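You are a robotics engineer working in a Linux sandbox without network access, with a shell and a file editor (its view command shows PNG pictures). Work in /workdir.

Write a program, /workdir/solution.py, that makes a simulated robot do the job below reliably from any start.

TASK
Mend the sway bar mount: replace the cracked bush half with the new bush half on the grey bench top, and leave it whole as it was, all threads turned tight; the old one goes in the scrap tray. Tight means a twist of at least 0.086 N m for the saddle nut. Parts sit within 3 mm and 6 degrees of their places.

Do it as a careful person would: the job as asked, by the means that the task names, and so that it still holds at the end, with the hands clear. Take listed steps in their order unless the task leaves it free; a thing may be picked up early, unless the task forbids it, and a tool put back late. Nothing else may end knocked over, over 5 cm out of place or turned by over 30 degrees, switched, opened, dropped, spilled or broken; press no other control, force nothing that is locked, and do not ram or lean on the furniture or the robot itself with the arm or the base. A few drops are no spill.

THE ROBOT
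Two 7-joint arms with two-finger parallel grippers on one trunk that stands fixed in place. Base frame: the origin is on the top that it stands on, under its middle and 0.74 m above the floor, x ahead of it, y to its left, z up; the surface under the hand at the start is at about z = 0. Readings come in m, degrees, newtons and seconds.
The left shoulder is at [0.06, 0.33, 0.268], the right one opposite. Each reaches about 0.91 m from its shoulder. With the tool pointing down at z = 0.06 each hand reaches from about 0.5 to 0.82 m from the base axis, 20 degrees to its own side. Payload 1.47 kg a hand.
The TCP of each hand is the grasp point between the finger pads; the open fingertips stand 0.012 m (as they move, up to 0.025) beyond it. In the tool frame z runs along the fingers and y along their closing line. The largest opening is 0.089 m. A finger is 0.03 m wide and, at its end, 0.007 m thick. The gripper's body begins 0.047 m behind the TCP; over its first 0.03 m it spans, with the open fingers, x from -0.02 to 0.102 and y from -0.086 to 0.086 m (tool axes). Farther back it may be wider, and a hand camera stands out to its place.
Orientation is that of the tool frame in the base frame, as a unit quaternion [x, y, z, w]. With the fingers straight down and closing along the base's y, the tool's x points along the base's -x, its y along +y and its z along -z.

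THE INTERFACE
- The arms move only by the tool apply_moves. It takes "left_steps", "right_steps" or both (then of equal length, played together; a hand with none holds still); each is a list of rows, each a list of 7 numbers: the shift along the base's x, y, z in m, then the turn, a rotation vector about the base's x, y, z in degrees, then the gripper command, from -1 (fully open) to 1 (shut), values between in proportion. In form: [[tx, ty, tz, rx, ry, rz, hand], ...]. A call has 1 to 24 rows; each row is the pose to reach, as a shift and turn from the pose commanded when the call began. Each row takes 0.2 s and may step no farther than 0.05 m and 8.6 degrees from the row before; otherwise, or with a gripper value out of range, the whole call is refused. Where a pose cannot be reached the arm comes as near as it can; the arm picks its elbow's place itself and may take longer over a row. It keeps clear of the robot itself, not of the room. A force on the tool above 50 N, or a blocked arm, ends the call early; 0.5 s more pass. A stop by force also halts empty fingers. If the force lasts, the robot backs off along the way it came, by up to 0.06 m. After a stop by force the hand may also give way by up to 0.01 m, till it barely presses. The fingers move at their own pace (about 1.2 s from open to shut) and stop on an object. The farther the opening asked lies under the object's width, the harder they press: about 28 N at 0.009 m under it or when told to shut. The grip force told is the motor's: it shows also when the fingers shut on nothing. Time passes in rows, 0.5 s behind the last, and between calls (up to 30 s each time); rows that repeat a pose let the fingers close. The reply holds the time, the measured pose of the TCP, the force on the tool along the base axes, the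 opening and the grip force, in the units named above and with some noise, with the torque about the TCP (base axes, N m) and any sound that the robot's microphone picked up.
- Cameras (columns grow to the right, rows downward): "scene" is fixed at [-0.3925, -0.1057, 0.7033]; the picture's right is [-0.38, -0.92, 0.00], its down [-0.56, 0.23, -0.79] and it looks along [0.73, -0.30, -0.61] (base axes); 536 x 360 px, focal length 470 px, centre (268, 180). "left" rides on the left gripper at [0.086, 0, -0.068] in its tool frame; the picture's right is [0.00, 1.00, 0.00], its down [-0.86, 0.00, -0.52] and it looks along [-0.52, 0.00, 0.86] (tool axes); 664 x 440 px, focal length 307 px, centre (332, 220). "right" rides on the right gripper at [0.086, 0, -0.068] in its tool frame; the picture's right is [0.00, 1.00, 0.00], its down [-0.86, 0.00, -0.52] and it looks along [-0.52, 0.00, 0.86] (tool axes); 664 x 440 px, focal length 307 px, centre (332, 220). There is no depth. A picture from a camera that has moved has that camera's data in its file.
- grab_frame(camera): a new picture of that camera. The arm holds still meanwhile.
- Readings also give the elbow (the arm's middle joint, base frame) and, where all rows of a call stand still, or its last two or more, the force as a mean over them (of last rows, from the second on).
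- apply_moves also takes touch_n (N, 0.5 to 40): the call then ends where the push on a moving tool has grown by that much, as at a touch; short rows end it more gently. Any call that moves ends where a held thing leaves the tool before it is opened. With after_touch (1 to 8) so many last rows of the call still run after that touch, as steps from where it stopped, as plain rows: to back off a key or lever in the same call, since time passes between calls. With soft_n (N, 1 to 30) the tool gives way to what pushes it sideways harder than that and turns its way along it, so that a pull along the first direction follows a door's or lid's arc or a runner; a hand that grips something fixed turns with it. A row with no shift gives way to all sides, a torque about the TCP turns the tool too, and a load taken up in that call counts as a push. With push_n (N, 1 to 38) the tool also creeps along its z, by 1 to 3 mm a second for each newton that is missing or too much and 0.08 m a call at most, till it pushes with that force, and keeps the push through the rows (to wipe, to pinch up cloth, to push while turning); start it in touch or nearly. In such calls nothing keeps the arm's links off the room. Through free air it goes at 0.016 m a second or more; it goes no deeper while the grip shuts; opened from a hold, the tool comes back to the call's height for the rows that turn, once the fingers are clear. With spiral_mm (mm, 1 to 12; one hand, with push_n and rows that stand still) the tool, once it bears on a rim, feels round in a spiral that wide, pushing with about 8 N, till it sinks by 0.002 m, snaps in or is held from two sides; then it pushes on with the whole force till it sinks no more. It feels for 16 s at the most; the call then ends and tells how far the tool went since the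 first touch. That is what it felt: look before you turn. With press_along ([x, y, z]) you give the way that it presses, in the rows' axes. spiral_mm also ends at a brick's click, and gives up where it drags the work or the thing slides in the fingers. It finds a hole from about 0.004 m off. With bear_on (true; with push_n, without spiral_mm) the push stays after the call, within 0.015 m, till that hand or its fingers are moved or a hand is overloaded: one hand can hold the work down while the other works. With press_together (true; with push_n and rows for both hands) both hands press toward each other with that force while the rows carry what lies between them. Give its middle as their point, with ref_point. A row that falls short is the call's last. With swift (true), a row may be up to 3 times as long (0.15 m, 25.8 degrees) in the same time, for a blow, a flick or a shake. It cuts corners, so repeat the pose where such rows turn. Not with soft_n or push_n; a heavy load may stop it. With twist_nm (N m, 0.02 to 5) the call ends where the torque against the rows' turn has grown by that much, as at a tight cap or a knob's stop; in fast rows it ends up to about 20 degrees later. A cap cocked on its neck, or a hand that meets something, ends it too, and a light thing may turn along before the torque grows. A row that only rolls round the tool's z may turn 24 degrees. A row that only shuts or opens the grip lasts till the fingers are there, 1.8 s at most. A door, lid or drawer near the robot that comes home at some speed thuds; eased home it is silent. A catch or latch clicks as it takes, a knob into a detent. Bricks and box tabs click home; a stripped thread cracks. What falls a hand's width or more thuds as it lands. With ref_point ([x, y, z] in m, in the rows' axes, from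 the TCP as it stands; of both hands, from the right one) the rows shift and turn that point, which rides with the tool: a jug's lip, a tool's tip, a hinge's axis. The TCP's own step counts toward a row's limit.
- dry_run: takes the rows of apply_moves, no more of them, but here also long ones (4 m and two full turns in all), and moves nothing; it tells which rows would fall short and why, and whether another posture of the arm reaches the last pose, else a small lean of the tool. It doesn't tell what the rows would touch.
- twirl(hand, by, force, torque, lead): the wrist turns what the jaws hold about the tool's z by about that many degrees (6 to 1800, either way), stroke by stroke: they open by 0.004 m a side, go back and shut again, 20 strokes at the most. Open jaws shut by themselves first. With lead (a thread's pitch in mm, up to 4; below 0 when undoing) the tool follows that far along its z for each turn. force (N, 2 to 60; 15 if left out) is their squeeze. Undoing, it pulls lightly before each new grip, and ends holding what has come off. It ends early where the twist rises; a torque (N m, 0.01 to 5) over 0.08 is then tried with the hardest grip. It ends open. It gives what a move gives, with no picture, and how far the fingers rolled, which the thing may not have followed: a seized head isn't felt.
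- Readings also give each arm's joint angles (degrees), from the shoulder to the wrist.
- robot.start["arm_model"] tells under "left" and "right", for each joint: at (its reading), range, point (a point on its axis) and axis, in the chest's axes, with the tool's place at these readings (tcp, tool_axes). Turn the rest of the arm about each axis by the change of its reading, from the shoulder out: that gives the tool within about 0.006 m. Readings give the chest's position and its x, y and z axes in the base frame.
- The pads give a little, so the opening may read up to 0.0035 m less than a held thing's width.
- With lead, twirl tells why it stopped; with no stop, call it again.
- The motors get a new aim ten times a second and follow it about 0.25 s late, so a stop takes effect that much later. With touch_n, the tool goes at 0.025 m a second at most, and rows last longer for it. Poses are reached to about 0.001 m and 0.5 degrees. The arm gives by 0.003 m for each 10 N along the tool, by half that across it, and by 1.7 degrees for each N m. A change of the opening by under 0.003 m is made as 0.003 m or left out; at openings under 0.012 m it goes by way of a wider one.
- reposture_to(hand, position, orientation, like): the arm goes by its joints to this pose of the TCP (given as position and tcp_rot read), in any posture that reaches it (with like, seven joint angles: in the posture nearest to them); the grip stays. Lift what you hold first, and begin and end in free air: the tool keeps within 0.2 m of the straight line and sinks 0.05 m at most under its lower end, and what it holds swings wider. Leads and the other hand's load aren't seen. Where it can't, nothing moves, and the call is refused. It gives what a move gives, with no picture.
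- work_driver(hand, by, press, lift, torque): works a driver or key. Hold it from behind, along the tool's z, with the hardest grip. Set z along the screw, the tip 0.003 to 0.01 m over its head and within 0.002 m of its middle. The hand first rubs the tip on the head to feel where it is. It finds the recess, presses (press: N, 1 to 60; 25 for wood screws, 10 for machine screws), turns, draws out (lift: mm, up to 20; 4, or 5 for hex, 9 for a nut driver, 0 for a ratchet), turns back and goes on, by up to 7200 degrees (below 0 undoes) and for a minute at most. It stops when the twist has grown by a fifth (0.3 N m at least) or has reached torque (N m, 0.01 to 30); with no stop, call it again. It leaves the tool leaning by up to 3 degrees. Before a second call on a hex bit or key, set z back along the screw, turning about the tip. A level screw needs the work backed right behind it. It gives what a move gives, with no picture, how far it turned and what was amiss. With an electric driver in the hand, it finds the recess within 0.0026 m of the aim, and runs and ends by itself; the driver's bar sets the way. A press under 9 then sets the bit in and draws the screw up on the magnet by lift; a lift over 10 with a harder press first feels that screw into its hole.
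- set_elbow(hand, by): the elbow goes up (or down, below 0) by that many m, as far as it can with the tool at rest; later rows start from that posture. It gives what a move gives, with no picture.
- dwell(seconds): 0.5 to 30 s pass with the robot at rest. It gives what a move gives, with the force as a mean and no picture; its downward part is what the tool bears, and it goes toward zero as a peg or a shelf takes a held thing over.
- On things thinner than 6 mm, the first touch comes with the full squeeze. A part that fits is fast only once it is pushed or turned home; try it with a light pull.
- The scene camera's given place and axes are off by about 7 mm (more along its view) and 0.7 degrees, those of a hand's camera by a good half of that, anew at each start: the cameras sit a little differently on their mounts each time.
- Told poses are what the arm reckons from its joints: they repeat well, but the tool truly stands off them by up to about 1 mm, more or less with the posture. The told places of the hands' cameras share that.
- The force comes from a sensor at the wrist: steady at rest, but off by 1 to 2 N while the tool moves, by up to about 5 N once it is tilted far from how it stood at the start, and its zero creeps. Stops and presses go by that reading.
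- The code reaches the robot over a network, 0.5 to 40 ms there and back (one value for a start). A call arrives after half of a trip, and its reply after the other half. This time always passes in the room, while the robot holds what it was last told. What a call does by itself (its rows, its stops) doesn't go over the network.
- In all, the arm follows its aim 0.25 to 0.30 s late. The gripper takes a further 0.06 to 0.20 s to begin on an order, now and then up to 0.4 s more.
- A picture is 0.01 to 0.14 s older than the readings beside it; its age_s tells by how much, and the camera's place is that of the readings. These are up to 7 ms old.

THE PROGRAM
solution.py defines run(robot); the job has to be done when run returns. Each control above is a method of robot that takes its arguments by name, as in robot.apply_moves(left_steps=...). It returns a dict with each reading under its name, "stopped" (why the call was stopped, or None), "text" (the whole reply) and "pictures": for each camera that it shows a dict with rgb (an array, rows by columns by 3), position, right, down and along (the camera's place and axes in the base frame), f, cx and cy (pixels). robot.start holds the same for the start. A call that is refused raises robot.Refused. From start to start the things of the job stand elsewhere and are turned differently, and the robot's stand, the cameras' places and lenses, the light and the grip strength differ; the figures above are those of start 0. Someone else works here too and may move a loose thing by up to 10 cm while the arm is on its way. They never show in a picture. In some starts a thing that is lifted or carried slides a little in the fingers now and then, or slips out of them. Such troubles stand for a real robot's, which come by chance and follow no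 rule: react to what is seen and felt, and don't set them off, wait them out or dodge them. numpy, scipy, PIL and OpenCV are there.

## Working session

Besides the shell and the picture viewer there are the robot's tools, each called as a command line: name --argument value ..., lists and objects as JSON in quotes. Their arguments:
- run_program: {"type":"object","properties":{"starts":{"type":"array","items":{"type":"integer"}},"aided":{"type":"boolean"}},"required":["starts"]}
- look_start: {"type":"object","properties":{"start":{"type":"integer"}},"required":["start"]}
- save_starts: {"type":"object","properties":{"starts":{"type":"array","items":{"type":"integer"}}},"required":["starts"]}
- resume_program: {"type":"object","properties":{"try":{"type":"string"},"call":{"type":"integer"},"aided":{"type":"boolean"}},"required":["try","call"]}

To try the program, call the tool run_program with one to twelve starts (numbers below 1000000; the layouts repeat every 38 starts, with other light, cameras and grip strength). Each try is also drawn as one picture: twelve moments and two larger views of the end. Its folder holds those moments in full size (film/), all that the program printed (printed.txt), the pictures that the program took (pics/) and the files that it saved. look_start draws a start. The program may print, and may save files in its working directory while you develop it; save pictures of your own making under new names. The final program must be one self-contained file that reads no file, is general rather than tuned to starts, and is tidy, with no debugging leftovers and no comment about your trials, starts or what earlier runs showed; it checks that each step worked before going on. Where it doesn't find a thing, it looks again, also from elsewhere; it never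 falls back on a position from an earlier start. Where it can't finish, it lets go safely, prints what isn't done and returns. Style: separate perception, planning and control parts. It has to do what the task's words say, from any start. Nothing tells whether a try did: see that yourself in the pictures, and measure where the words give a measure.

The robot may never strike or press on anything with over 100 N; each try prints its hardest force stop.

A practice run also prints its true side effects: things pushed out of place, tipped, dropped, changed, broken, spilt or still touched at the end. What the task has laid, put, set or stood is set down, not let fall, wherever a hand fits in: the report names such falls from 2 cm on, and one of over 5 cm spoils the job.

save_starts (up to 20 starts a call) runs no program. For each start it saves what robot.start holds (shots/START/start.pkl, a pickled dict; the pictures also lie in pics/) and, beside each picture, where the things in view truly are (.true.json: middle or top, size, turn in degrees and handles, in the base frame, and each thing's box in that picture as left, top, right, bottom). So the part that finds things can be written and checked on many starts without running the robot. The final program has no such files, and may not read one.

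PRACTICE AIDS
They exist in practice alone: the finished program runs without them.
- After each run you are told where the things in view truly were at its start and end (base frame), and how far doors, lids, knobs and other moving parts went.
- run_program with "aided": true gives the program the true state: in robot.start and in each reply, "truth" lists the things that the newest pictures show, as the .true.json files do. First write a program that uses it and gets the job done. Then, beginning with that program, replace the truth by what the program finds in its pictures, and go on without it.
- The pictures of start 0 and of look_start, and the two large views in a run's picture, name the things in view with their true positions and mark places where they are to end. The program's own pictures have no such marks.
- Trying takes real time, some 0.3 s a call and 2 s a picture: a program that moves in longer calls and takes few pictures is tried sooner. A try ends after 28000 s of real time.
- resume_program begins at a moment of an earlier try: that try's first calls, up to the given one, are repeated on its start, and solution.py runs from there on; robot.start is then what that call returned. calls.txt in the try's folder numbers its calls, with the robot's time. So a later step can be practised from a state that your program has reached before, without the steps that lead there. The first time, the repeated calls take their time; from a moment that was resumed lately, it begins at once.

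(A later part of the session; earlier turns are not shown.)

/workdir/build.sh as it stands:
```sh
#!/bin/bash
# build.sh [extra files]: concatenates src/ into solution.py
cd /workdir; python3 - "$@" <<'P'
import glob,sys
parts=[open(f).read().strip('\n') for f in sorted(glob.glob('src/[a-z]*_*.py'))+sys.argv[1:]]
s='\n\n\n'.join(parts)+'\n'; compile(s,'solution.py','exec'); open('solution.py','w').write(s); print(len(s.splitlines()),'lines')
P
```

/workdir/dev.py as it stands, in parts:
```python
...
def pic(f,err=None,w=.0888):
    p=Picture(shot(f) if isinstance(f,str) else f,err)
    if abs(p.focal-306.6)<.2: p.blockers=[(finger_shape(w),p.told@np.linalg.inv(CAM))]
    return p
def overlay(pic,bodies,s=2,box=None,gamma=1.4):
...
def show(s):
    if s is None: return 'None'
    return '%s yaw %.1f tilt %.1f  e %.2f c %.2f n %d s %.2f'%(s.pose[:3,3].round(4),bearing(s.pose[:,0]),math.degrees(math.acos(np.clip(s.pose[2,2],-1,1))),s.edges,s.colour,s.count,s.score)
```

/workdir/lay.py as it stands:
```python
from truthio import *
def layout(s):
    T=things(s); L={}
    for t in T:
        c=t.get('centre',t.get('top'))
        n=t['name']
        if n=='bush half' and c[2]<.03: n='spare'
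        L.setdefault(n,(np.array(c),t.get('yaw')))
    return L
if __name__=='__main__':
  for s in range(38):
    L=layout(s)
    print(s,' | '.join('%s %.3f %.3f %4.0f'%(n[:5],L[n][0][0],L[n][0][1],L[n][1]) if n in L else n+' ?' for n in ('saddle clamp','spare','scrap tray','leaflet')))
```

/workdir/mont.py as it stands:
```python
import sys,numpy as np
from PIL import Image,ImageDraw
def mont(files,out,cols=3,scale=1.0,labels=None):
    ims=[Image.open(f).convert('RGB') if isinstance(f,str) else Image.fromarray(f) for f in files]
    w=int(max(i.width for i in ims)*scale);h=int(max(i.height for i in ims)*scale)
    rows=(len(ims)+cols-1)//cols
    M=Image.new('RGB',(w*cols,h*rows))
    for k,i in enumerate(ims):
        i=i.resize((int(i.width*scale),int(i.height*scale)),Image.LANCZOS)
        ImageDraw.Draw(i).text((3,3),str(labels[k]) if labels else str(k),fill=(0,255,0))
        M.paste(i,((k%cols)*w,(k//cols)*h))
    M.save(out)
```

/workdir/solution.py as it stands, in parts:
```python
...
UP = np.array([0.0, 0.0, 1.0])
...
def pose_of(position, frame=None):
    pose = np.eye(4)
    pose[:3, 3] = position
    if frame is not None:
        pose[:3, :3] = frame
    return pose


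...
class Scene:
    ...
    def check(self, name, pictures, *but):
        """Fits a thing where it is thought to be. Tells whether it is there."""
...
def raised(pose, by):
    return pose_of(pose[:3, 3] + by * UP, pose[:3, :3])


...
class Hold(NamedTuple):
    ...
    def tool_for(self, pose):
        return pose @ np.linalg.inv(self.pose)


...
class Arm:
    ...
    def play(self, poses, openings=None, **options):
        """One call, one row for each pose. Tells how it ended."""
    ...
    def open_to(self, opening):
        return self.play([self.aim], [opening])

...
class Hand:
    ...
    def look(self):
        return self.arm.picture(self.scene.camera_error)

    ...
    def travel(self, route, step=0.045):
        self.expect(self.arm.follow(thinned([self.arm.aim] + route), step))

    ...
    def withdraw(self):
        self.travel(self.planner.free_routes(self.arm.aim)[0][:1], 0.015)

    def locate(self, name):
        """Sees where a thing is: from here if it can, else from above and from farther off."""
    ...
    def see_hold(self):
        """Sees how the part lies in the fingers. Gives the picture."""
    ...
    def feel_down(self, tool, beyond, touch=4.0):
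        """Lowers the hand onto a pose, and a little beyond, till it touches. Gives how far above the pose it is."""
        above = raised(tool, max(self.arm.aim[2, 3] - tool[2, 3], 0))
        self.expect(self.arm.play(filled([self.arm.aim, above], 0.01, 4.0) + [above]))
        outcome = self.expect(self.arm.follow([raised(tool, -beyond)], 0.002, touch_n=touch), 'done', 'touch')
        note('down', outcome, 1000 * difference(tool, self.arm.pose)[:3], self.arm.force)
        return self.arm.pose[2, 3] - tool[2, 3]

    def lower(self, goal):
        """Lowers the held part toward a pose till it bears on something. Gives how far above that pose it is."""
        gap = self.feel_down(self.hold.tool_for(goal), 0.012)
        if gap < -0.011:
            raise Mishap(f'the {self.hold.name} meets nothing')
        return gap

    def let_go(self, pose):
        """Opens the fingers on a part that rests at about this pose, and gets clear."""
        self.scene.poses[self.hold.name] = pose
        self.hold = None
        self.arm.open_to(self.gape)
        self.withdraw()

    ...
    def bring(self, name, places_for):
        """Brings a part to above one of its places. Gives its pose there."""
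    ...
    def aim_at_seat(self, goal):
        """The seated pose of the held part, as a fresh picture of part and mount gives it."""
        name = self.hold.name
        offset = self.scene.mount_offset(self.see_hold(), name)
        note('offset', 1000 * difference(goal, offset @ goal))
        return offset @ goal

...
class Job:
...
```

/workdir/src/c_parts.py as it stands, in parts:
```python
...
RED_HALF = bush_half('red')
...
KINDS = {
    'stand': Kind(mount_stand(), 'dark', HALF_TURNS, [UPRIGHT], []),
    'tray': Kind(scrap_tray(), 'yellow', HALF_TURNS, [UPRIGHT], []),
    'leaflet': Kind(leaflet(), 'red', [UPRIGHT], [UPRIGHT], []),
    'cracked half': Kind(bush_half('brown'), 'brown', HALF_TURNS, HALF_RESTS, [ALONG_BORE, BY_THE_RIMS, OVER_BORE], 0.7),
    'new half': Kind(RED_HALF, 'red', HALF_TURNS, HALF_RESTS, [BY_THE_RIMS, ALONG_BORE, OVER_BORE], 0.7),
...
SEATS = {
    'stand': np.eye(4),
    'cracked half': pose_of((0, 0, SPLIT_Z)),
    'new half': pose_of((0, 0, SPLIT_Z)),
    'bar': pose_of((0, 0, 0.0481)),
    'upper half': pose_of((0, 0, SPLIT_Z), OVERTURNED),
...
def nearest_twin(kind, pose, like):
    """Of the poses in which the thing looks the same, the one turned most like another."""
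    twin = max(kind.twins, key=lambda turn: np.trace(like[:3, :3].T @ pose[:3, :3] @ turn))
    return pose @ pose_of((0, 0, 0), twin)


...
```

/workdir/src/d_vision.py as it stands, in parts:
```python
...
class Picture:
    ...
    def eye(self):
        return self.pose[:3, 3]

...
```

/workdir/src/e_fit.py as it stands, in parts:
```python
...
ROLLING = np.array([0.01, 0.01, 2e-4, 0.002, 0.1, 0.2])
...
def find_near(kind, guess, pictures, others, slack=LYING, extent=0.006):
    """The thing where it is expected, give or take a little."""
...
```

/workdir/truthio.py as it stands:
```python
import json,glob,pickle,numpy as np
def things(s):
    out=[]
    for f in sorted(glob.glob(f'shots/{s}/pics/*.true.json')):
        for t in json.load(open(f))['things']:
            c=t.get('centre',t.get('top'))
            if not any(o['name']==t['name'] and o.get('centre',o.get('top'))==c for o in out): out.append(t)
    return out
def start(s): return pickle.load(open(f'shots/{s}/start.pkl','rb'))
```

View /workdir/runs/020_start27/film.png

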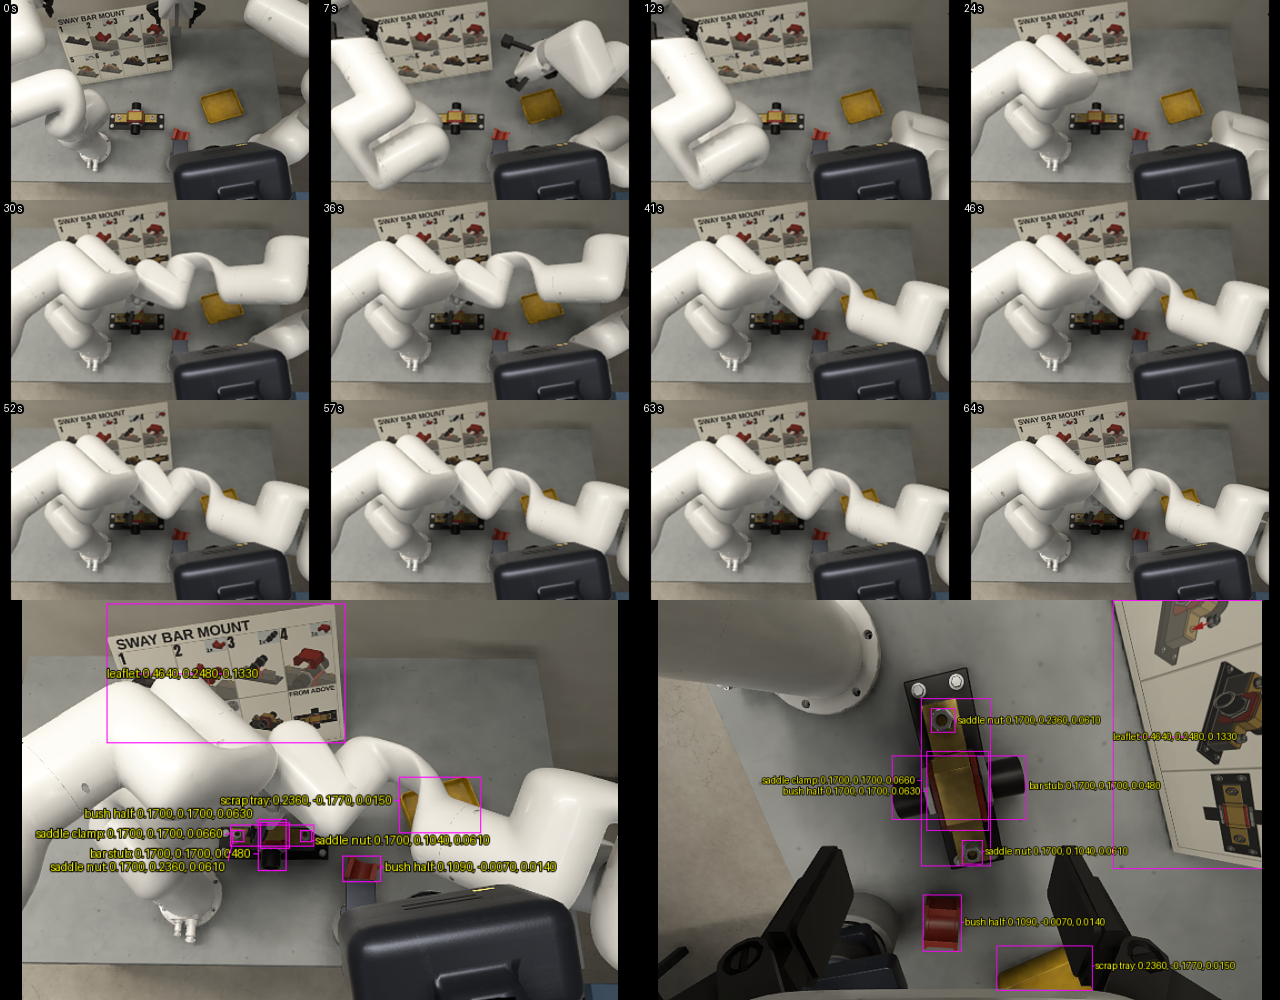

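```bash
cd /workdir && cat kin.py; python3 lay.py 2>/dev/null | head -45; python3 - <<'P'
import pickle
s=pickle.load(open('shots/27/start.pkl','rb'))
for side in ('left','right'):
    print(side,s['arm_model'][side]); print(s[side+'_position'],s[side+'_joint angles'],s[side+'_elbow'])
P
```

```text
class Kinematics:
    """Forward and inverse kinematics of one arm, from the model that the robot tells."""

    def __init__(self, model, chest):
        self.q0 = np.radians(model['at'])
        self.limits = np.radians(model['range'])
        self.points = np.array(model['point']) + chest
        axes = np.array(model['axis'])
        self.axes = axes / np.linalg.norm(axes, axis=1)[:, None]
        self.tcp = np.array(model['tcp']) + chest
        self.tool = Rot.from_matrix(np.array(model['tool_axes']).T).as_matrix()
        self.shoulder = self.points[0]

    def forward(self, q):
        """Joint points, joint axes, TCP and tool frame for rows of joint angles (radians)."""
        q = np.atleast_2d(q)
        R = np.broadcast_to(np.eye(3), (len(q), 3, 3))
        t = np.zeros((len(q), 3))
        points, axes = [], []
        for j in range(7):
            point = R @ self.points[j] + t
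            points.append(point)
            axes.append(R @ self.axes[j])
            R = R @ Rot.from_rotvec(np.outer(q[:, j] - self.q0[j], self.axes[j])).as_matrix()
            t = point - R @ self.points[j]
        return np.stack(points, 1), np.stack(axes, 1), R @ self.tcp + t, R @ self.tool

    def inverse(self, q, position, frame, steps=25):
        """Damped least squares from each row of q; returns the angles and which rows arrived."""
        q = np.array(np.atleast_2d(q), float)
        for step in range(steps + 1):
            points, axes, tcp, tool = self.forward(q)
            turn = Rot.from_matrix(frame @ tool.transpose(0, 2, 1)).as_rotvec()
            error = np.hstack([position - tcp, 0.2 * turn])
            if step == steps:
                break
            J = np.concatenate([np.cross(axes, tcp[:, None] - points), 0.2 * axes], 2)
            gram = J.transpose(0, 2, 1) @ J + 1e-4 * np.eye(6)
            change = (J @ np.linalg.solve(gram, error[..., None]))[..., 0]
            q += change * np.minimum(1, 0.5 / (np.abs(change).max(1) + 1e-9))[:, None]
        middle = self.limits.mean(1)
        q = middle + (q - middle + np.pi) % (2 * np.pi) - np.pi
        return q, np.linalg.norm(error, axis=1) < 5e-4

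    def margin(self, q):
        """How far each row is from the joints' ends, in degrees."""
        return np.degrees(np.minimum(q - self.limits[:, 0], self.limits[:, 1] - q))
0 saddl 0.212 -0.255  -45 | spare 0.204 -0.476   85 | scrap 0.422 -0.352  152 | leafl 0.404 -0.029  -42
1 saddl 0.212 -0.255  -45 | spare 0.262 -0.457 -160 | scrap 0.513 -0.337  -54 | leafl 0.290 -0.056  -44
2 saddl 0.212 -0.255  -45 | spare 0.241 -0.507 -102 | scrap 0.400 -0.399   12 | leafl 0.311 -0.036  -43
3 saddl 0.212 -0.255  -45 | spare 0.248 -0.391 -146 | scrap 0.532 -0.321  -70 | leafl 0.342 -0.043  -44
4 saddl 0.212 -0.255  -45 | spare 0.224 -0.444  -36 | scrap 0.487 -0.406  -32 | leafl 0.350 -0.024  -38
5 saddl 0.212 -0.255  -45 | spare 0.222 -0.468 -131 | scrap 0.445 -0.399   -8 | leafl 0.268 -0.018  -47
6 saddl 0.212 -0.255  -45 | spare 0.292 -0.520  142 | scrap 0.540 -0.318  -18 | leafl 0.372 -0.015  -54
7 saddl 0.212 -0.255  -45 | spare 0.331 -0.486  -79 | scrap 0.466 -0.355  -70 | leafl 0.322 -0.002  -48
8 saddl 0.212 -0.255  -45 | spare 0.195 -0.456  -97 | scrap 0.407 -0.351  136 | leafl 0.510 -0.108  -45
9 saddl 0.212 -0.255  -45 | spare 0.320 -0.270  -44 | scrap 0.307 -0.510   30 | leafl 0.412 -0.035  -49
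10 saddl 0.177 -0.219  -45 | spare 0.256 -0.373  -52 | scrap 0.427 -0.452  -23 | leafl 0.288 0.000  -57
11 saddl 0.212 -0.255  -45 | spare 0.263 -0.445    1 | scrap 0.406 -0.392  -52 | leafl 0.357 0.012  -39
12 saddl 0.170 0.070  -90 | spare 0.015 -0.206  133 | scrap 0.185 -0.115 -174 | leafl 0.502 0.159  -89
13 saddl 0.212 -0.255  -45 | spare 0.255 -0.464 -163 | scrap 0.369 -0.541 -127 | leafl 0.347 -0.081  -45
14 saddl 0.212 -0.255  -45 | spare 0.331 -0.352  -88 | scrap 0.474 -0.511  -29 | leafl 0.392 -0.046  -41
15 saddl 0.212 -0.255  -45 | spare 0.193 -0.396   58 | scrap 0.376 -0.437  -61 | leafl 0.344 -0.101  -51
16 saddl 0.212 -0.255  -45 | spare 0.248 -0.517  -33 | scrap 0.418 -0.402  -51 | leafl 0.470 -0.121  -55
17 saddl 0.212 -0.255  -45 | spare 0.321 -0.194   60 | scrap 0.374 -0.508  -79 | leafl 0.513 -0.126  -49
18 saddl 0.212 -0.255  -45 | spare 0.215 -0.419  147 | scrap 0.412 -0.370  -36 | leafl 0.401 -0.039  -34
19 saddl 0.212 -0.255  -45 | spare 0.186 -0.448  111 | scrap 0.444 -0.538  -56 | leafl 0.465 -0.045  -41
20 saddl 0.170 -0.030  -90 | spare 0.018 -0.182  -31 | scrap 0.256 -0.291  -95 | leafl 0.492 -0.118  -95
21 saddl 0.212 -0.255  -45 | spare 0.296 -0.508   20 | scrap 0.559 -0.367  -26 | leafl 0.329 -0.024  -60
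22 saddl 0.212 -0.255  -45 | spare 0.367 -0.333  -72 | scrap 0.437 -0.454  -44 | leafl 0.472 -0.073  -35
23 saddl 0.212 -0.255  -45 | spare 0.301 -0.395   82 | scrap 0.454 -0.482   49 | leafl 0.377 -0.083  -29
24 saddl 0.212 -0.255  -45 | spare 0.250 -0.481  -91 | scrap 0.427 -0.336  -42 | leafl 0.522 -0.121  -38
25 saddl 0.212 -0.255  -45 | spare 0.236 -0.523  -85 | scrap 0.375 -0.403 -148 | leafl 0.373 -0.010  -38
26 saddl 0.212 -0.255  -45 | spare 0.209 -0.390  -17 | scrap 0.355 -0.536 -141 | leafl 0.413 -0.050  -38
27 saddl 0.170 0.170  -90 | spare 0.109 -0.007 -107 | scrap 0.236 -0.177  -73 | leafl 0.464 0.248  -79
28 saddl 0.212 -0.255  -45 | spare 0.320 -0.272  -61 | scrap 0.407 -0.425  -21 | leafl 0.331 0.002  -48
29 saddl 0.212 -0.255  -45 | spare 0.197 -0.389  -95 | scrap 0.337 -0.482   76 | leafl 0.361 -0.033  -54
30 saddl 0.212 -0.255  -45 | spare 0.370 -0.355   52 | scrap 0.399 -0.519  -42 | leafl 0.382 0.003  -53
31 saddl 0.212 -0.255  -45 | spare 0.233 -0.427 -144 | scrap 0.441 -0.506  -32 | leafl 0.370 0.017  -37
32 saddl 0.177 -0.219  -45 | spare 0.288 -0.456   -8 | scrap 0.505 -0.367  -45 | leafl 0.347 -0.001  -59
33 saddl 0.212 -0.255  -45 | spare 0.190 -0.437    7 | scrap 0.568 -0.340   -8 | leafl 0.270 -0.001  -51
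34 saddl 0.212 -0.255  -45 | spare 0.166 -0.452   -1 | scrap 0.377 -0.428   26 | leafl 0.438 -0.093  -61
35 saddl 0.170 0.170  -90 | spare 0.008 -0.116  118 | scrap 0.213 -0.090  -81 | leafl 0.474 0.250  -82
36 saddl 0.212 -0.255  -45 | spare 0.366 -0.348  -48 | scrap 0.345 -0.526    2 | leafl 0.403 -0.128  -58
37 saddl 0.212 -0.255  -45 | spare 0.291 -0.493  -73 | scrap 0.484 -0.290  -83 | leafl 0.300 0.010  -40
left {'at': [-49.58, -12.48, 23.82, 110.6, 5.13, 80.82, 152.93], 'range': [[-175.0, 175.0], [-116.0, 118.0], [-175.0, 175.0], [-3.0, 181.0], [-175.0, 175.0], [-95.0, 178.0], [-175.0, 175.0]], 'point': [[0.06, 0.33, 0.0], [0.06, 0.33, 0.0], [0.019, 0.2818, 0.2861], [0.0655, 0.3038, 0.2965], [0.3806, 0.4571, 0.3184], [0.3806, 0.4571, 0.3184], [0.4485, 0.4917, 0.2215]], 'axis': [[0.0, 0.0, -1.0], [-0.7613, 0.6484, 0.0], [0.1401, 0.1645, -0.9764], [-0.4408, 0.8934, 0.0872], [-0.8792, -0.4493, 0.1585], [-0.4552, 0.8904, -0.0011], [-0.0015, 0.0005, 1.0]], 'slides': [False, False, False, False, False, False, False], 'tcp': [0.4487, 0.4916, 0.0717], 'tool_axes': [[-1.0, -0.0002, -0.0015], [-0.0002, 1.0, -0.0005], [0.0015, -0.0005, -1.0]]}
[0.4486, 0.4917, 0.3397] [-49.6, -12.5, 23.8, 110.6, 5.1, 80.8, 152.9] [0.065, 0.3041, 0.5642]
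right {'at': [43.28, 2.5, 4.16, 91.12, -0.2, 86.37, -132.48], 'range': [[-175.0, 175.0], [-116.0, 118.0], [-175.0, 175.0], [-3.0, 181.0], [-175.0, 175.0], [-95.0, 178.0], [-175.0, 175.0]], 'point': [[0.06, -0.33, 0.0], [0.06, -0.33, 0.0], [0.0693, -0.3212, 0.2928], [0.1048, -0.2826, 0.2905], [0.3394, -0.0274, 0.3463], [0.3394, -0.0274, 0.3463], [0.3909, 0.0286, 0.2493]], 'axis': [[0.0, 0.0, 1.0], [-0.6856, 0.728, 0.0], [0.0317, 0.0299, 0.9991], [-0.7365, 0.6764, 0.0032], [0.6749, 0.7352, -0.0629], [-0.7367, 0.6763, -0.0004], [0.0005, 0.0, -1.0]], 'slides': [False, False, False, False, False, False, False], 'tcp': [0.3909, 0.0286, 0.0995], 'tool_axes': [[-1.0, 0.0012, -0.0005], [0.0012, 1.0, 0.0], [0.0005, 0.0, -1.0]]}
[0.3909, 0.0286, 0.3673] [43.3, 2.5, 4.2, 91.1, -0.2, 86.4, -132.5] [0.1048, -0.2832, 0.558]
```

```bash
cd /workdir && python3 - <<'P'
import json,glob
for s in (0,3,15,27):
    for f in sorted(glob.glob(f'shots/{s}/pics/*.true.json')):
        d=json.load(open(f))
        L=d if isinstance(d,list) else d.get('things',d)
        for t in L:
            if 'bar' in str(t.get('name',t)) and 'stub' in str(t): print(s,f[-22:],t)
P
ls runs/020_start0/pics | head -100 | tr '\n' ' '; grep -n "bar" runs/020_start0/log.txt | head -12; cat runs/020_start0/printed.txt | tail
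```

```text
0 ics/000_left.true.json {'name': 'bar stub', 'centre': [0.212, -0.255, 0.048], 'size': [0.053, 0.124, 0.046], 'yaw': -45.0, 'tilt': 3, 'foot_top_z': [0.024, 0.073], 'box': [157, 0, 170, 3]}
0 cs/000_right.true.json {'name': 'bar stub', 'centre': [0.212, -0.255, 0.048], 'size': [0.053, 0.124, 0.046], 'yaw': -45.0, 'tilt': 3, 'foot_top_z': [0.024, 0.073], 'box': [644, 0, 664, 20]}
0 cs/000_scene.true.json {'name': 'bar stub', 'centre': [0.212, -0.255, 0.048], 'size': [0.053, 0.124, 0.046], 'yaw': -45.0, 'tilt': 3, 'foot_top_z': [0.024, 0.073], 'box': [183, 234, 250, 272]}
3 ics/000_left.true.json {'name': 'bar stub', 'centre': [0.212, -0.255, 0.048], 'size': [0.053, 0.124, 0.046], 'yaw': -45.0, 'tilt': 3, 'foot_top_z': [0.024, 0.073]}
3 cs/000_right.true.json {'name': 'bar stub', 'centre': [0.212, -0.255, 0.048], 'size': [0.053, 0.124, 0.046], 'yaw': -45.0, 'tilt': 3, 'foot_top_z': [0.024, 0.073]}
3 cs/000_scene.true.json {'name': 'bar stub', 'centre': [0.212, -0.255, 0.048], 'size': [0.053, 0.124, 0.046], 'yaw': -45.0, 'tilt': 3, 'foot_top_z': [0.024, 0.073], 'box': [221, 184, 284, 225]}
15 ics/000_left.true.json {'name': 'bar stub', 'centre': [0.212, -0.255, 0.048], 'size': [0.053, 0.124, 0.046], 'yaw': -45.0, 'tilt': 3, 'foot_top_z': [0.024, 0.073]}
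15 cs/000_right.true.json {'name': 'bar stub', 'centre': [0.212, -0.255, 0.048], 'size': [0.053, 0.124, 0.046], 'yaw': -45.0, 'tilt': 3, 'foot_top_z': [0.024, 0.073], 'box': [604, 0, 664, 25]}
15 cs/000_scene.true.json {'name': 'bar stub', 'centre': [0.212, -0.255, 0.048], 'size': [0.053, 0.124, 0.046], 'yaw': -45.0, 'tilt': 3, 'foot_top_z': [0.024, 0.073], 'box': [287, 180, 345, 208]}
27 ics/000_left.true.json {'name': 'bar stub', 'centre': [0.17, 0.17, 0.048], 'size': [0.053, 0.124, 0.046], 'yaw': -90.0, 'tilt': 3, 'foot_top_z': [0.024, 0.073]}
27 cs/000_right.true.json {'name': 'bar stub', 'centre': [0.17, 0.17, 0.048], 'size': [0.053, 0.124, 0.046], 'yaw': -90.0, 'tilt': 3, 'foot_top_z': [0.024, 0.073]}
27 cs/000_scene.true.json {'name': 'bar stub', 'centre': [0.17, 0.17, 0.048], 'size': [0.053, 0.124, 0.046], 'yaw': -90.0, 'tilt': 3, 'foot_top_z': [0.024, 0.073], 'box': [212, 184, 237, 243]}
000_left.json 000_left.png 000_right.json 000_right.png 000_scene.json 000_scene.png 007_right.json 007_right.png 011_right.json 011_right.png 014_right.json 014_right.png 022_right.json 022_right.png 026_right.json 026_right.png 029_right.json 029_right.png 033_right.json 033_right.png 036_right.json 036_right.png 040_right.json 040_right.png 074_right.json 074_right.png 080_right.json 080_right.png 085_right.json 085_right.png 122_right.json 122_right.png 127_right.json 127_right.png 131_right.json 131_right.png 140_right.json 140_right.png 146_right.json 146_right.png 151_right.json 151_right.png 159_right.json 159_right.png 165_right.json 165_right.png 170_right.json 170_right.png 178_right.json 178_right.png 184_right.json 184_right.png 188_right.json 188_right.png 196_right.json 196_right.png 201_right.json 201_right.png 205_right.json 205_right.png 209_right.json 209_right.png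 218_right.json 218_right.png 230_right.json 230_right.png 235_right.json 235_right.png 244_right.json 244_right.png 250_right.json 250_right.png 256_right.json 256_right.png 264_right.json 264_right.png 270_right.json 270_right.png 276_right.json 276_right.png 284_right.json 284_right.png 290_right.json 290_right.png 296_right.json 296_right.png 303_right.json 303_right.png 310_right.json 310_right.png 316_right.json 316_right.png 323_right.json 323_right.png 330_right.json 330_right.png 336_right.json 336_right.png 343_right.json 343_right.png 69:STEP take the bar off 311.9 6
71:bar [ 0.2121 -0.2549  0.0482] y-44.9 t2.7 e0.81 c1.00 n174 s0.87
72:grip bar 0.0608 [-0.4, -0.0, 0.9] -10.6538 [0.0876, 0.2926, 0.4713]
74:held bar [ 0.3471 -0.5236  0.0317] y-99.4 t0.4 e0.83 c1.00 n181 s0.88 [-0.0, -0.3, 0.2, -6.7, -0.6, -8.1]
77:bar [ 0.3463 -0.5241  0.0228] y-100.3 t0.1 e0.81 c1.00 n185 s0.87
102:STEP fit the bar 401.3 9
104:bar [ 0.3466 -0.5244  0.0228] y-100.2 t3.0 e0.79 c1.00 n195 s0.86
105:grip bar 0.0608 [0.0, 0.1, 2.2] -5.8103 [0.8, 0.5, 0.8]
107:held bar [ 0.2118 -0.2543  0.093 ] y-44.2 t3.2 e0.83 c1.00 n181 s0.88 [-0.5, -0.3, 0.1, -3.3, 55.7, -14.3]
112:bar [ 0.2122 -0.2546  0.0482] y-44.4 t6.4 e0.78 c0.98 n176 s0.85
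113:MISHAP the bar does not sit right
115:bar [ 0.212  -0.2544  0.0481] y-44.5 t6.7 e0.76 c0.98 n177 s0.83
MISHAP the bar does not sit right
MISHAP the bar does not sit right
MISHAP the bar does not sit right
MISHAP the bar does not sit right
MISHAP the bar does not sit right
MISHAP the bar does not sit right
MISHAP the bar does not sit right
MISHAP the bar does not sit right
Stopped: the bar does not sit right. Not done: fit the bar; fit the upper half; fit the clamp; tighten the first nut; tighten the second nut; check the mount.
```

```bash
cd /workdir
cat > t8.py <<'P'
from dev import *
note=lambda *a:None
import builtins; builtins.note=note
d='runs/020_start0'
st=pickle.load(open(d+'/state9.pkl','rb')); err=st['err']; stand=st['poses']['stand']
def roll(p):
    l=np.linalg.inv(stand)@p
    l=nearest_twin(KINDS['bar'],l,np.eye(4))
    return (1000*l[:3,3]).round(1),Rot.from_matrix(l[:3,:3]).as_rotvec(degrees=True).round(1)
ims=[]
for n in (165,170,235,244,250,256,264,270):
    p=pic(f'{d}/pics/{n:03d}_right.png',err)
    others=[(KINDS['stand'].shape,stand),(RED_HALF,stand@SEATS['new half'])]
    s=find_near(KINDS['bar'],stand@SEATS['bar'],[p],others,ROLLING)
    print(n,show(s),roll(s.pose))
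    if s.score>.7 and len(ims)<4: ims.append(cv2.resize(overlay(p,[(KINDS['bar'].shape,s.pose)],4,'a'),(600,600)))
cv2.imwrite('/tmp/o.png',np.vstack([np.hstack(ims[:2]),np.hstack(ims[2:4])])[...,::-1])
P
python3 t8.py
```

```text
165 [ 0.2121 -0.2557  0.0483] yaw -44.7 tilt 3.2  e 0.75 c 0.97 n 206 s 0.82 (array([ 0.3, -0.8, 48. ]), array([0. , 3.2, 0.1]))
170 [ 0.2123 -0.2549  0.0483] yaw -45.1 tilt 2.6  e 0.81 c 1.00 n 178 s 0.88 (array([-0.2, -0.1, 48.1]), array([-0. ,  2.6, -0.2]))
235 [ 0.2078 -0.2596  0.0483] yaw -44.9 tilt 0.1  e 0.00 c 0.00 n 0 s 0.00 (array([-0. , -6.5, 48.1]), array([ 0., -0.,  0.]))
244 [ 0.2104 -0.2538  0.0483] yaw -43.9 tilt 5.7  e 0.19 c 0.55 n 198 s 0.31 (array([-2.3, -0.6, 48.1]), array([ 0. , -5.6,  1. ]))
250 [ 0.2122 -0.2546  0.0482] yaw -44.4 tilt 6.4  e 0.78 c 0.98 n 182 s 0.84 (array([-0.5,  0.1, 48. ]), array([-0.3,  6.5,  0.5]))
256 [ 0.2122 -0.2543  0.0482] yaw -44.7 tilt 6.6  e 0.75 c 0.97 n 182 s 0.82 (array([-0.7,  0.3, 47.9]), array([0.3, 6.6, 0.2]))
264 [ 0.2051 -0.2481  0.0483] yaw -42.8 tilt 2.5  e 0.24 c 0.64 n 201 s 0.38 (array([-10. ,  -0.3,  48.1]), array([0. , 2.6, 2.1]))
270 [ 0.2122 -0.2543  0.0482] yaw -44.8 tilt 6.9  e 0.76 c 0.95 n 187 s 0.82 (array([-0.6,  0.3, 47.9]), array([0. , 7. , 0.1]))
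```

View /tmp/o.png

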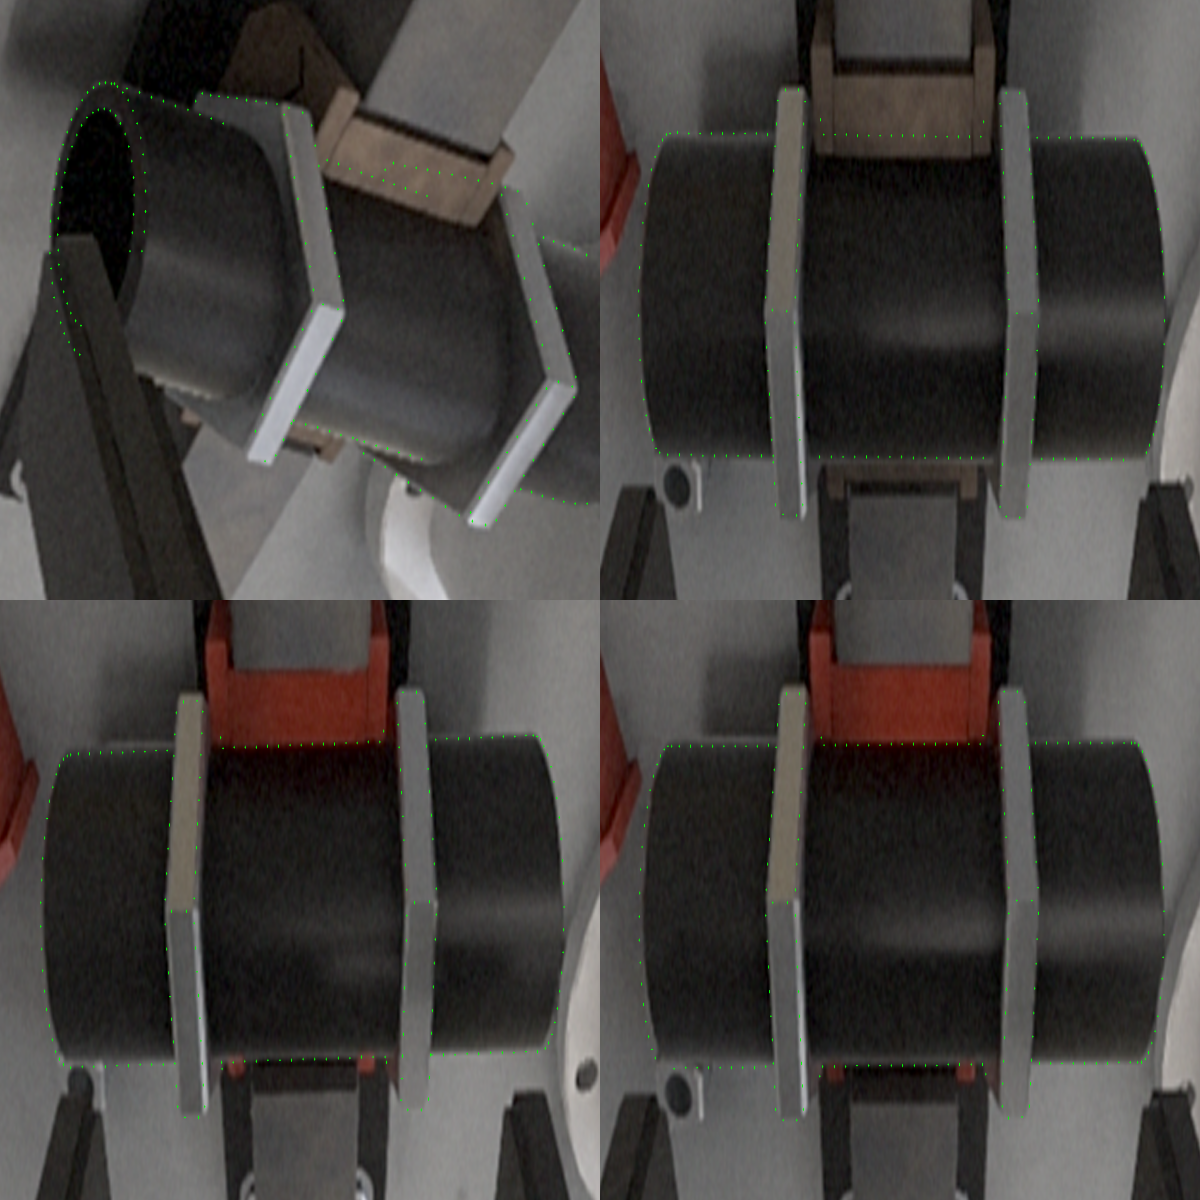

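```bash
cd /workdir && python3 resume.py 020_start0 9 10 && cat >> solution.py <<'P'


def _fit(self, name):
    hand = self.hand
    def rel(p):
        l = nearest_twin(KINDS['bar'], np.linalg.inv(self.scene.poses['stand']) @ p, np.eye(4))
        return (1000 * l[:3, 3]).round(1).tolist(), Rot.from_matrix(l[:3, :3]).as_rotvec(degrees=True).round(1).tolist()
    for roll, dx in [(-3, 0), (-6, 0), (3, 0), (0, .0007), (0, -.0007), (-1.5, 0), (-10, 0), (10, 0), (15, 0)]:
        goal = hand.bring(name, self.planner.on_seat)
        goal = nearest_twin(KINDS[name], self.scene.seat(name), goal)
        seat = hand.aim_at_seat(goal)
        S = self.scene.poses['stand']
        target = pose_of(seat[:3, 3] + dx * S[:3, 0], Rot.from_rotvec(np.radians(roll) * S[:3, 1]).as_matrix() @ seat[:3, :3])
        gap = hand.lower(target)
        pic = hand.see_hold()
        held = rel(self.scene.poses['bar'])
        hand.let_go(target)
        hand.locate(name)
        t = [x for x in self.arm.reply.get('truth', []) if 'stub' in x['name']]
        print(roll, dx, 'gap %.1f' % (1000 * gap), 'held', held, '->', rel(self.scene.poses['bar']), t[0]['tilt'] if t else None)
Job.fit = _fit
P
```

```text
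1874 lines
020_start0 call 195
```

resume_program --try "020_start0" --call 195

```text
start 0: the program ran to its end; ended at 589 s after 164 calls; force stops 0; side effects: none; picture: runs/021_start0/film.png
truly, at the start (base frame, m): bush half middle [0.204, -0.476, 0.014], turned 85.0 degrees; bar stub middle [0.212, -0.255, 0.048], turned -45.0 degrees; bush half middle [0.212, -0.255, 0.063], turned -45.0 degrees; saddle clamp middle [0.212, -0.255, 0.066], turned -45.0 degrees; saddle nut middle [0.165, -0.208, 0.061], turned -45.0 degrees; saddle nut middle [0.259, -0.301, 0.061], turned -45.0 degrees; cracked bush half middle [0.212, -0.255, 0.034], turned -45.0 degrees; tray top [0.422, -0.352, 0.004], turned 152.0 degrees; leaflet middle [0.404, -0.029, 0.133], turned -42.0 degrees; scrap tray middle [0.422, -0.352, 0.015], turned 152.0 degrees
truly, at the end (base frame, m): 
-3 0 gap -0.2 held ([-1.1, -0.3, 48.0], [-0.4, -3.0, 0.0]) -> ([-0.4, 1.1, 48.0], [0.0, 6.1, 0.5]) None
-6 0 gap 0.5 held ([-0.2, 0.3, 48.8], [-0.4, -6.4, 0.3]) -> ([-0.5, 0.7, 48.2], [0.1, -9.2, 0.0]) None
3 0 gap 2.6 held ([0.7, 0.0, 50.7], [-0.1, 3.0, 0.2]) -> ([0.5, 0.3, 48.0], [-0.0, 5.2, 0.1]) None
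0 0.0007 gap 4.2 held ([0.5, 0.6, 52.6], [-0.0, 0.0, 0.1]) -> ([-0.7, 1.9, 48.1], [-0.4, -8.6, 0.6]) None
0 -0.0007 gap 0.0 held ([-0.4, -0.4, 48.3], [-0.2, -0.3, 0.3]) -> ([0.7, -0.5, 48.0], [-0.0, 6.1, 0.1]) None
-1.5 0 gap 0.6 held ([-0.2, 0.6, 49.0], [-0.0, -1.4, -0.2]) -> ([-0.6, 1.4, 48.1], [0.3, 6.4, 0.1]) None
-10 0 gap 1.7 held ([0.1, 0.3, 49.8], [-0.7, -10.3, 0.2]) -> ([-1.1, 0.6, 48.0], [-0.0, -11.1, -0.0]) None
10 0 gap 0.2 held ([-0.4, -0.4, 48.2], [-0.4, 9.5, 0.2]) -> ([1.2, -0.2, 47.9], [0.1, 7.2, -0.3]) None
15 0 gap 2.4 held ([0.4, -0.5, 50.5], [-0.2, 15.0, -0.2]) -> ([-0.5, -0.5, 48.2], [0.2, 11.9, -0.5]) None
The mount is mended.
```

```bash
cd /workdir && python3 resume.py 020_start0 9 10 && cat >> solution.py <<'P'


def _fit(self, name):
    hand = self.hand
    def rel(p, k='bar'):
        l = nearest_twin(KINDS[k], np.linalg.inv(self.scene.poses['stand']) @ p, np.eye(4))
        return (1000 * l[:3, 3]).round(1).tolist(), Rot.from_matrix(l[:3, :3]).as_rotvec(degrees=True).round(1).tolist()
    for roll, dx in [(3, 0), (2, 0), (4, 0), (1, 0), (3, -.0005), (3, .0004), (-4, 0), (-4.5, -.0004), (3, 0)]:
        goal = hand.bring(name, self.planner.on_seat)
        goal = nearest_twin(KINDS[name], self.scene.seat(name), goal)
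        hand.travel([raised(hand.hold.tool_for(goal), .07)])
        hand.travel([pose_of(self.arm.aim[:3, 3] - .04 * self.arm.aim[:3, 0], self.arm.aim[:3, :3])])
        self.scene.check('new half', [hand.look()], 'bar')
        hand.travel([raised(hand.hold.tool_for(goal), .045)])
        seat = hand.aim_at_seat(goal)
        S = self.scene.poses['stand']
        half = rel(self.scene.poses['new half'], 'new half')
        target = pose_of(seat[:3, 3] + (dx + half[0][0] / 1000) * S[:3, 0], Rot.from_rotvec(np.radians(roll) * S[:3, 1]).as_matrix() @ seat[:3, :3])
        gap = hand.lower(target)
        pic = hand.see_hold()
        held = rel(self.scene.poses['bar'])
        hand.let_go(target)
        hand.locate(name)
        t = [x for x in self.arm.robot.grab_frame(camera='right').get('truth', []) if 'stub' in x['name']]
        print(roll, dx, 'half', half, 'gap %.1f' % (1000 * gap), 'held', held, '->', rel(self.scene.poses['bar']), t[0]['tilt'] if t else None)
Job.fit = _fit
P
```

```text
1874 lines
020_start0 call 195
```

resume_program --try "020_start0" --call 195 --aided true

```text
start 0: the program ran to its end; ended at 610 s after 207 calls; force stops 0; side effects: none; picture: runs/022_start0/film.png
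truly, at the start (base frame, m): bush half middle [0.204, -0.476, 0.014], turned 85.0 degrees; bar stub middle [0.212, -0.255, 0.048], turned -45.0 degrees; bush half middle [0.212, -0.255, 0.063], turned -45.0 degrees; saddle clamp middle [0.212, -0.255, 0.066], turned -45.0 degrees; saddle nut middle [0.165, -0.208, 0.061], turned -45.0 degrees; saddle nut middle [0.259, -0.301, 0.061], turned -45.0 degrees; cracked bush half middle [0.212, -0.255, 0.034], turned -45.0 degrees; tray top [0.422, -0.352, 0.004], turned 152.0 degrees; leaflet middle [0.404, -0.029, 0.133], turned -42.0 degrees; scrap tray middle [0.422, -0.352, 0.015], turned 152.0 degrees
truly, at the end (base frame, m): 
3 0 half ([-0.4, 0.6, 48.7], [0.0, 0.0, 1.0]) gap 0.1 held ([-1.0, 0.3, 48.2], [0.0, 2.8, 0.0]) -> ([-0.2, 0.0, 47.9], [-0.3, 8.5, 0.4]) None
2 0 half ([-0.7, 0.6, 48.7], [0.0, 0.0, 0.0]) gap 0.4 held ([-1.2, -0.6, 48.5], [-0.5, 1.9, 0.1]) -> ([-0.6, -0.6, 47.9], [0.0, 7.5, 0.3]) None
4 0 half ([-0.7, -0.1, 48.7], [0.0, 0.0, 0.4]) gap 0.3 held ([-1.1, -0.3, 48.2], [-0.0, 4.1, -0.3]) -> ([0.1, -0.3, 47.9], [-0.0, 10.3, 0.0]) None
1 0 half ([-0.9, -0.1, 48.7], [0.0, 0.0, 0.0]) gap 0.4 held ([-0.8, 0.2, 48.4], [-0.5, 0.7, -0.1]) -> ([-0.7, -0.2, 48.1], [0.0, 7.1, 0.3]) None
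3 -0.0005 half ([-0.9, -0.8, 48.7], [0.0, 0.0, 0.5]) gap 0.2 held ([-1.6, -0.4, 48.1], [-0.2, 2.8, 0.1]) -> ([-0.3, -0.2, 48.0], [-0.0, 10.3, -0.1]) None
3 0.0004 half ([-0.6, -0.7, 48.7], [0.0, 0.0, 0.1]) gap 9.2 held ([-0.6, 0.2, 57.2], [0.1, 3.2, -0.0]) -> ([-0.8, 0.6, 48.0], [-0.2, 8.3, 0.1]) None
-4 0 half ([-0.9, -0.3, 48.7], [0.0, 0.1, 0.3]) gap 0.3 held ([-0.8, -0.6, 48.5], [-0.5, -4.0, -0.0]) -> ([-0.6, -1.1, 48.2], [-0.2, -8.4, 0.4]) None
-4.5 -0.0004 half ([0.6, -1.1, 48.8], [0.0, 0.0, 0.3]) gap -0.1 held ([-0.3, -0.5, 48.1], [-0.3, -4.5, 0.6]) -> ([-0.2, -1.8, 48.0], [-0.2, -8.5, 0.6]) None
3 0 half ([0.4, -1.1, 48.8], [0.0, 0.0, 0.1]) gap 8.4 held ([0.2, 0.1, 56.6], [0.0, 3.0, -0.1]) -> ([0.0, -0.2, 48.0], [-0.0, 5.8, 0.1]) None
The mount is mended.
```

```bash
cd /workdir && grep -E "down|!!|sound" runs/022_start0/log.txt runs/021_start0/log.txt | cut -c1-140; ls runs/022_start0/pics | grep png | tr '\n' ' '
```

```text
runs/022_start0/log.txt:down touch [0.1781, 0.3059, 0.06] [0.3, -0.3, -3.6]
runs/022_start0/log.txt:down touch [-0.2026, -0.0941, 0.3846] [0.1, 0.0, -2.7]
runs/022_start0/log.txt:down touch [0.1767, -0.3683, 0.3415] [0.1, -0.3, -2.7]
runs/022_start0/log.txt:down touch [0.2706, 0.4365, 0.3701] [-0.6, 0.3, -2.5]
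runs/022_start0/log.txt:down touch [-0.3, -0.6, 0.2] [0.2, -0.3, -3.0]
runs/022_start0/log.txt:down touch [-0.1, 0.5, 9.2] [-0.1, 0.0, -4.0]
runs/022_start0/log.txt:down touch [-0.0669, -0.0276, 0.276] [-0.3, 0.0, -4.1]
runs/022_start0/log.txt:down touch [-0.1998, 0.1516, -0.1406] [0.2, 0.3, -3.9]
runs/022_start0/log.txt:down touch [0.2, 0.2, 8.4] [0.3, 0.1, -4.1]
runs/021_start0/log.txt:down touch [-0.2351, 0.2244, -0.1763] [-0.2, 0.2, -3.4]
runs/021_start0/log.txt:down touch [-0.4683, 0.1817, 0.4713] [-0.2, 0.1, -4.2]
runs/021_start0/log.txt:down touch [0.6, 0.1, 2.6] [0.1, 0.0, -4.0]
runs/021_start0/log.txt:down touch [0.2, 0.1, 4.2] [-0.7, 0.6, -4.1]
runs/021_start0/log.txt:down touch [-0.119, -0.4423, 0.0242] [0.2, 0.0, -2.6]
runs/021_start0/log.txt:down touch [0.2, 0.3, 0.6] [-0.2, 0.4, -3.5]
runs/021_start0/log.txt:down touch [0.8, -0.3, 1.7] [-0.4, 0.2, -3.8]
runs/021_start0/log.txt:down touch [-0.6, 0.7, 0.2] [0.9, 0.3, -2.9]
runs/021_start0/log.txt:down touch [-0.4, -0.4, 2.4] [0.1, 0.0, -3.9]
236_right.png 247_right.png 249_right.png 253_right.png 256_right.png 257_right.png 261_right.png 271_right.png 273_right.png 277_right.png 280_right.png 281_right.png 285_right.png 294_right.png 297_right.png 301_right.png 304_right.png 305_right.png 309_right.png 318_right.png 320_right.png 325_right.png 328_right.png 329_right.png 333_right.png 342_right.png 344_right.png 348_right.png 351_right.png 353_right.png 357_right.png 366_right.png 368_right.png 371_right.png 374_right.png 375_right.png 379_right.png 389_right.png 391_right.png 395_right.png 398_right.png 399_right.png 403_right.png 412_right.png 414_right.png 419_right.png 422_right.png 423_right.png 427_right.png 436_right.png 438_right.png 441_right.png 444_right.png 445_right.png 
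```

```bash
cd /workdir
python3 resume.py 020_start0 9 10 && cat >> solution.py <<'P'


def _fit(self, name):
    hand = self.hand
    def rel(p, k='bar'):
        l = nearest_twin(KINDS[k], np.linalg.inv(self.scene.poses['stand']) @ p, np.eye(4))
        return (1000 * l[:3, 3]).round(1).tolist(), Rot.from_matrix(l[:3, :3]).as_rotvec(degrees=True).round(1).tolist()[1]
    def see():
        self.scene.check('bar', [hand.look()])
        return rel(self.scene.poses['bar'])
    for roll, dx in [(0, 0), (1, .002), (2, .002), (-1, -.002), (0, .002), (3, .002)]:
        goal = hand.bring(name, self.planner.on_seat)
        goal = nearest_twin(KINDS[name], self.scene.seat(name), goal)
        seat = hand.aim_at_seat(goal)
        S = self.scene.poses['stand']
        target = pose_of(seat[:3, 3] - .0004 * S[:3, 0], Rot.from_rotvec(np.radians(roll) * S[:3, 1]).as_matrix() @ seat[:3, :3])
        gap = hand.lower(target)
        if gap > .001:
            gap = hand.feel_down(hand.hold.tool_for(target), .004, 8)
        a = self.arm.aim
        self.arm.play([pose_of(a[:3, 3] + dx * S[:3, 0] * k - .0004 * UP, a[:3, :3]) for k in (.3, .6, 1, 1, 1)])
        f = (self.arm.force @ S[:3, :3]).round(1)
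        pic = hand.see_hold()
        held = rel(self.scene.poses['bar'])
        hand.hold = None
        self.arm.open_to(hand.gape)
        first = see()
        self.arm.robot.dwell(seconds=3)
        second = see()
        hand.withdraw()
        third = see()
        self.arm.robot.dwell(seconds=10)
        r = self.arm.robot.grab_frame(camera='right')
        t = [x for x in r.get('truth', []) if 'stub' in x['name']]
        print(roll, dx, 'gap %.1f' % (1000 * gap), f, 'held', held, '->', first, second, third, see(), t[0]['tilt'] if t else list(r))
Job.fit = _fit
P
```

```text
1874 lines
020_start0 call 195
```

resume_program --try "020_start0" --call 195 --aided true

```text
start 0: the program ran to its end; ended at 629 s after 152 calls; force stops 0; side effects: none; picture: runs/023_start0/film.png
truly, at the start (base frame, m): bush half middle [0.204, -0.476, 0.014], turned 85.0 degrees; bar stub middle [0.212, -0.255, 0.048], turned -45.0 degrees; bush half middle [0.212, -0.255, 0.063], turned -45.0 degrees; saddle clamp middle [0.212, -0.255, 0.066], turned -45.0 degrees; saddle nut middle [0.165, -0.208, 0.061], turned -45.0 degrees; saddle nut middle [0.259, -0.301, 0.061], turned -45.0 degrees; cracked bush half middle [0.212, -0.255, 0.034], turned -45.0 degrees; tray top [0.422, -0.352, 0.004], turned 152.0 degrees; leaflet middle [0.404, -0.029, 0.133], turned -42.0 degrees; scrap tray middle [0.422, -0.352, 0.015], turned 152.0 degrees
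truly, at the end (base frame, m): 
0 0 gap 0.2 [-0.1  0.1 -3.2] held ([-1.4, 0.4, 48.3], -0.0) -> ([-1.2, -0.6, 48.2], -3.4) ([-0.7, -1.0, 48.0], -15.1) ([-0.9, -1.3, 47.9], -15.3) ([-0.9, -1.2, 47.8], -15.4) ['stopped', 'text', 'taken', 'truth', 'pictures']
1 0.002 gap 0.1 [-4.2  0.7 -2.3] held ([0.4, -0.6, 48.6], 1.4) -> ([0.4, -0.4, 48.3], 4.5) ([0.8, -0.5, 48.1], 5.6) ([0.7, -0.3, 47.9], 5.2) ([0.5, -0.4, 47.7], 4.9) ['stopped', 'text', 'taken', 'truth', 'pictures']
2 0.002 gap 0.3 [-2.9 -0.4 -3.1] held ([0.1, 0.2, 48.8], 1.8) -> ([-0.3, 0.3, 48.7], 4.7) ([-0.2, 0.3, 48.6], 6.4) ([-0.4, 0.2, 48.5], 7.5) ([-0.5, 0.3, 48.4], 7.8) ['stopped', 'text', 'taken', 'truth', 'pictures']
-1 -0.002 gap 0.9 [ 2.1  0.1 -2.4] held ([-1.7, 0.8, 49.1], -1.0) -> ([-0.3, 0.4, 49.0], 4.4) ([0.1, 0.4, 48.8], 6.3) ([-0.3, 0.7, 48.7], 6.9) ([-0.5, 0.6, 48.5], 7.2) ['stopped', 'text', 'taken', 'truth', 'pictures']
0 0.002 gap -0.3 [-4.8 -0.  -3.2] held ([0.3, 1.0, 48.2], 0.2) -> ([-0.7, 0.8, 48.1], 4.7) ([-0.7, 0.8, 48.0], 5.8) ([-0.6, 0.7, 47.9], 6.2) ([-0.7, 0.7, 47.8], 6.4) ['stopped', 'text', 'taken', 'truth', 'pictures']
3 0.002 gap 0.3 [-5.2 -0.8 -2.4] held ([0.2, -0.0, 48.7], 3.5) -> ([-0.2, 0.2, 48.6], 4.9) ([-0.2, 0.2, 48.5], 5.7) ([-1.1, 0.5, 48.4], 8.3) ([-0.8, 0.4, 48.3], 7.2) ['stopped', 'text', 'taken', 'truth', 'pictures']
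The mount is mended.
```

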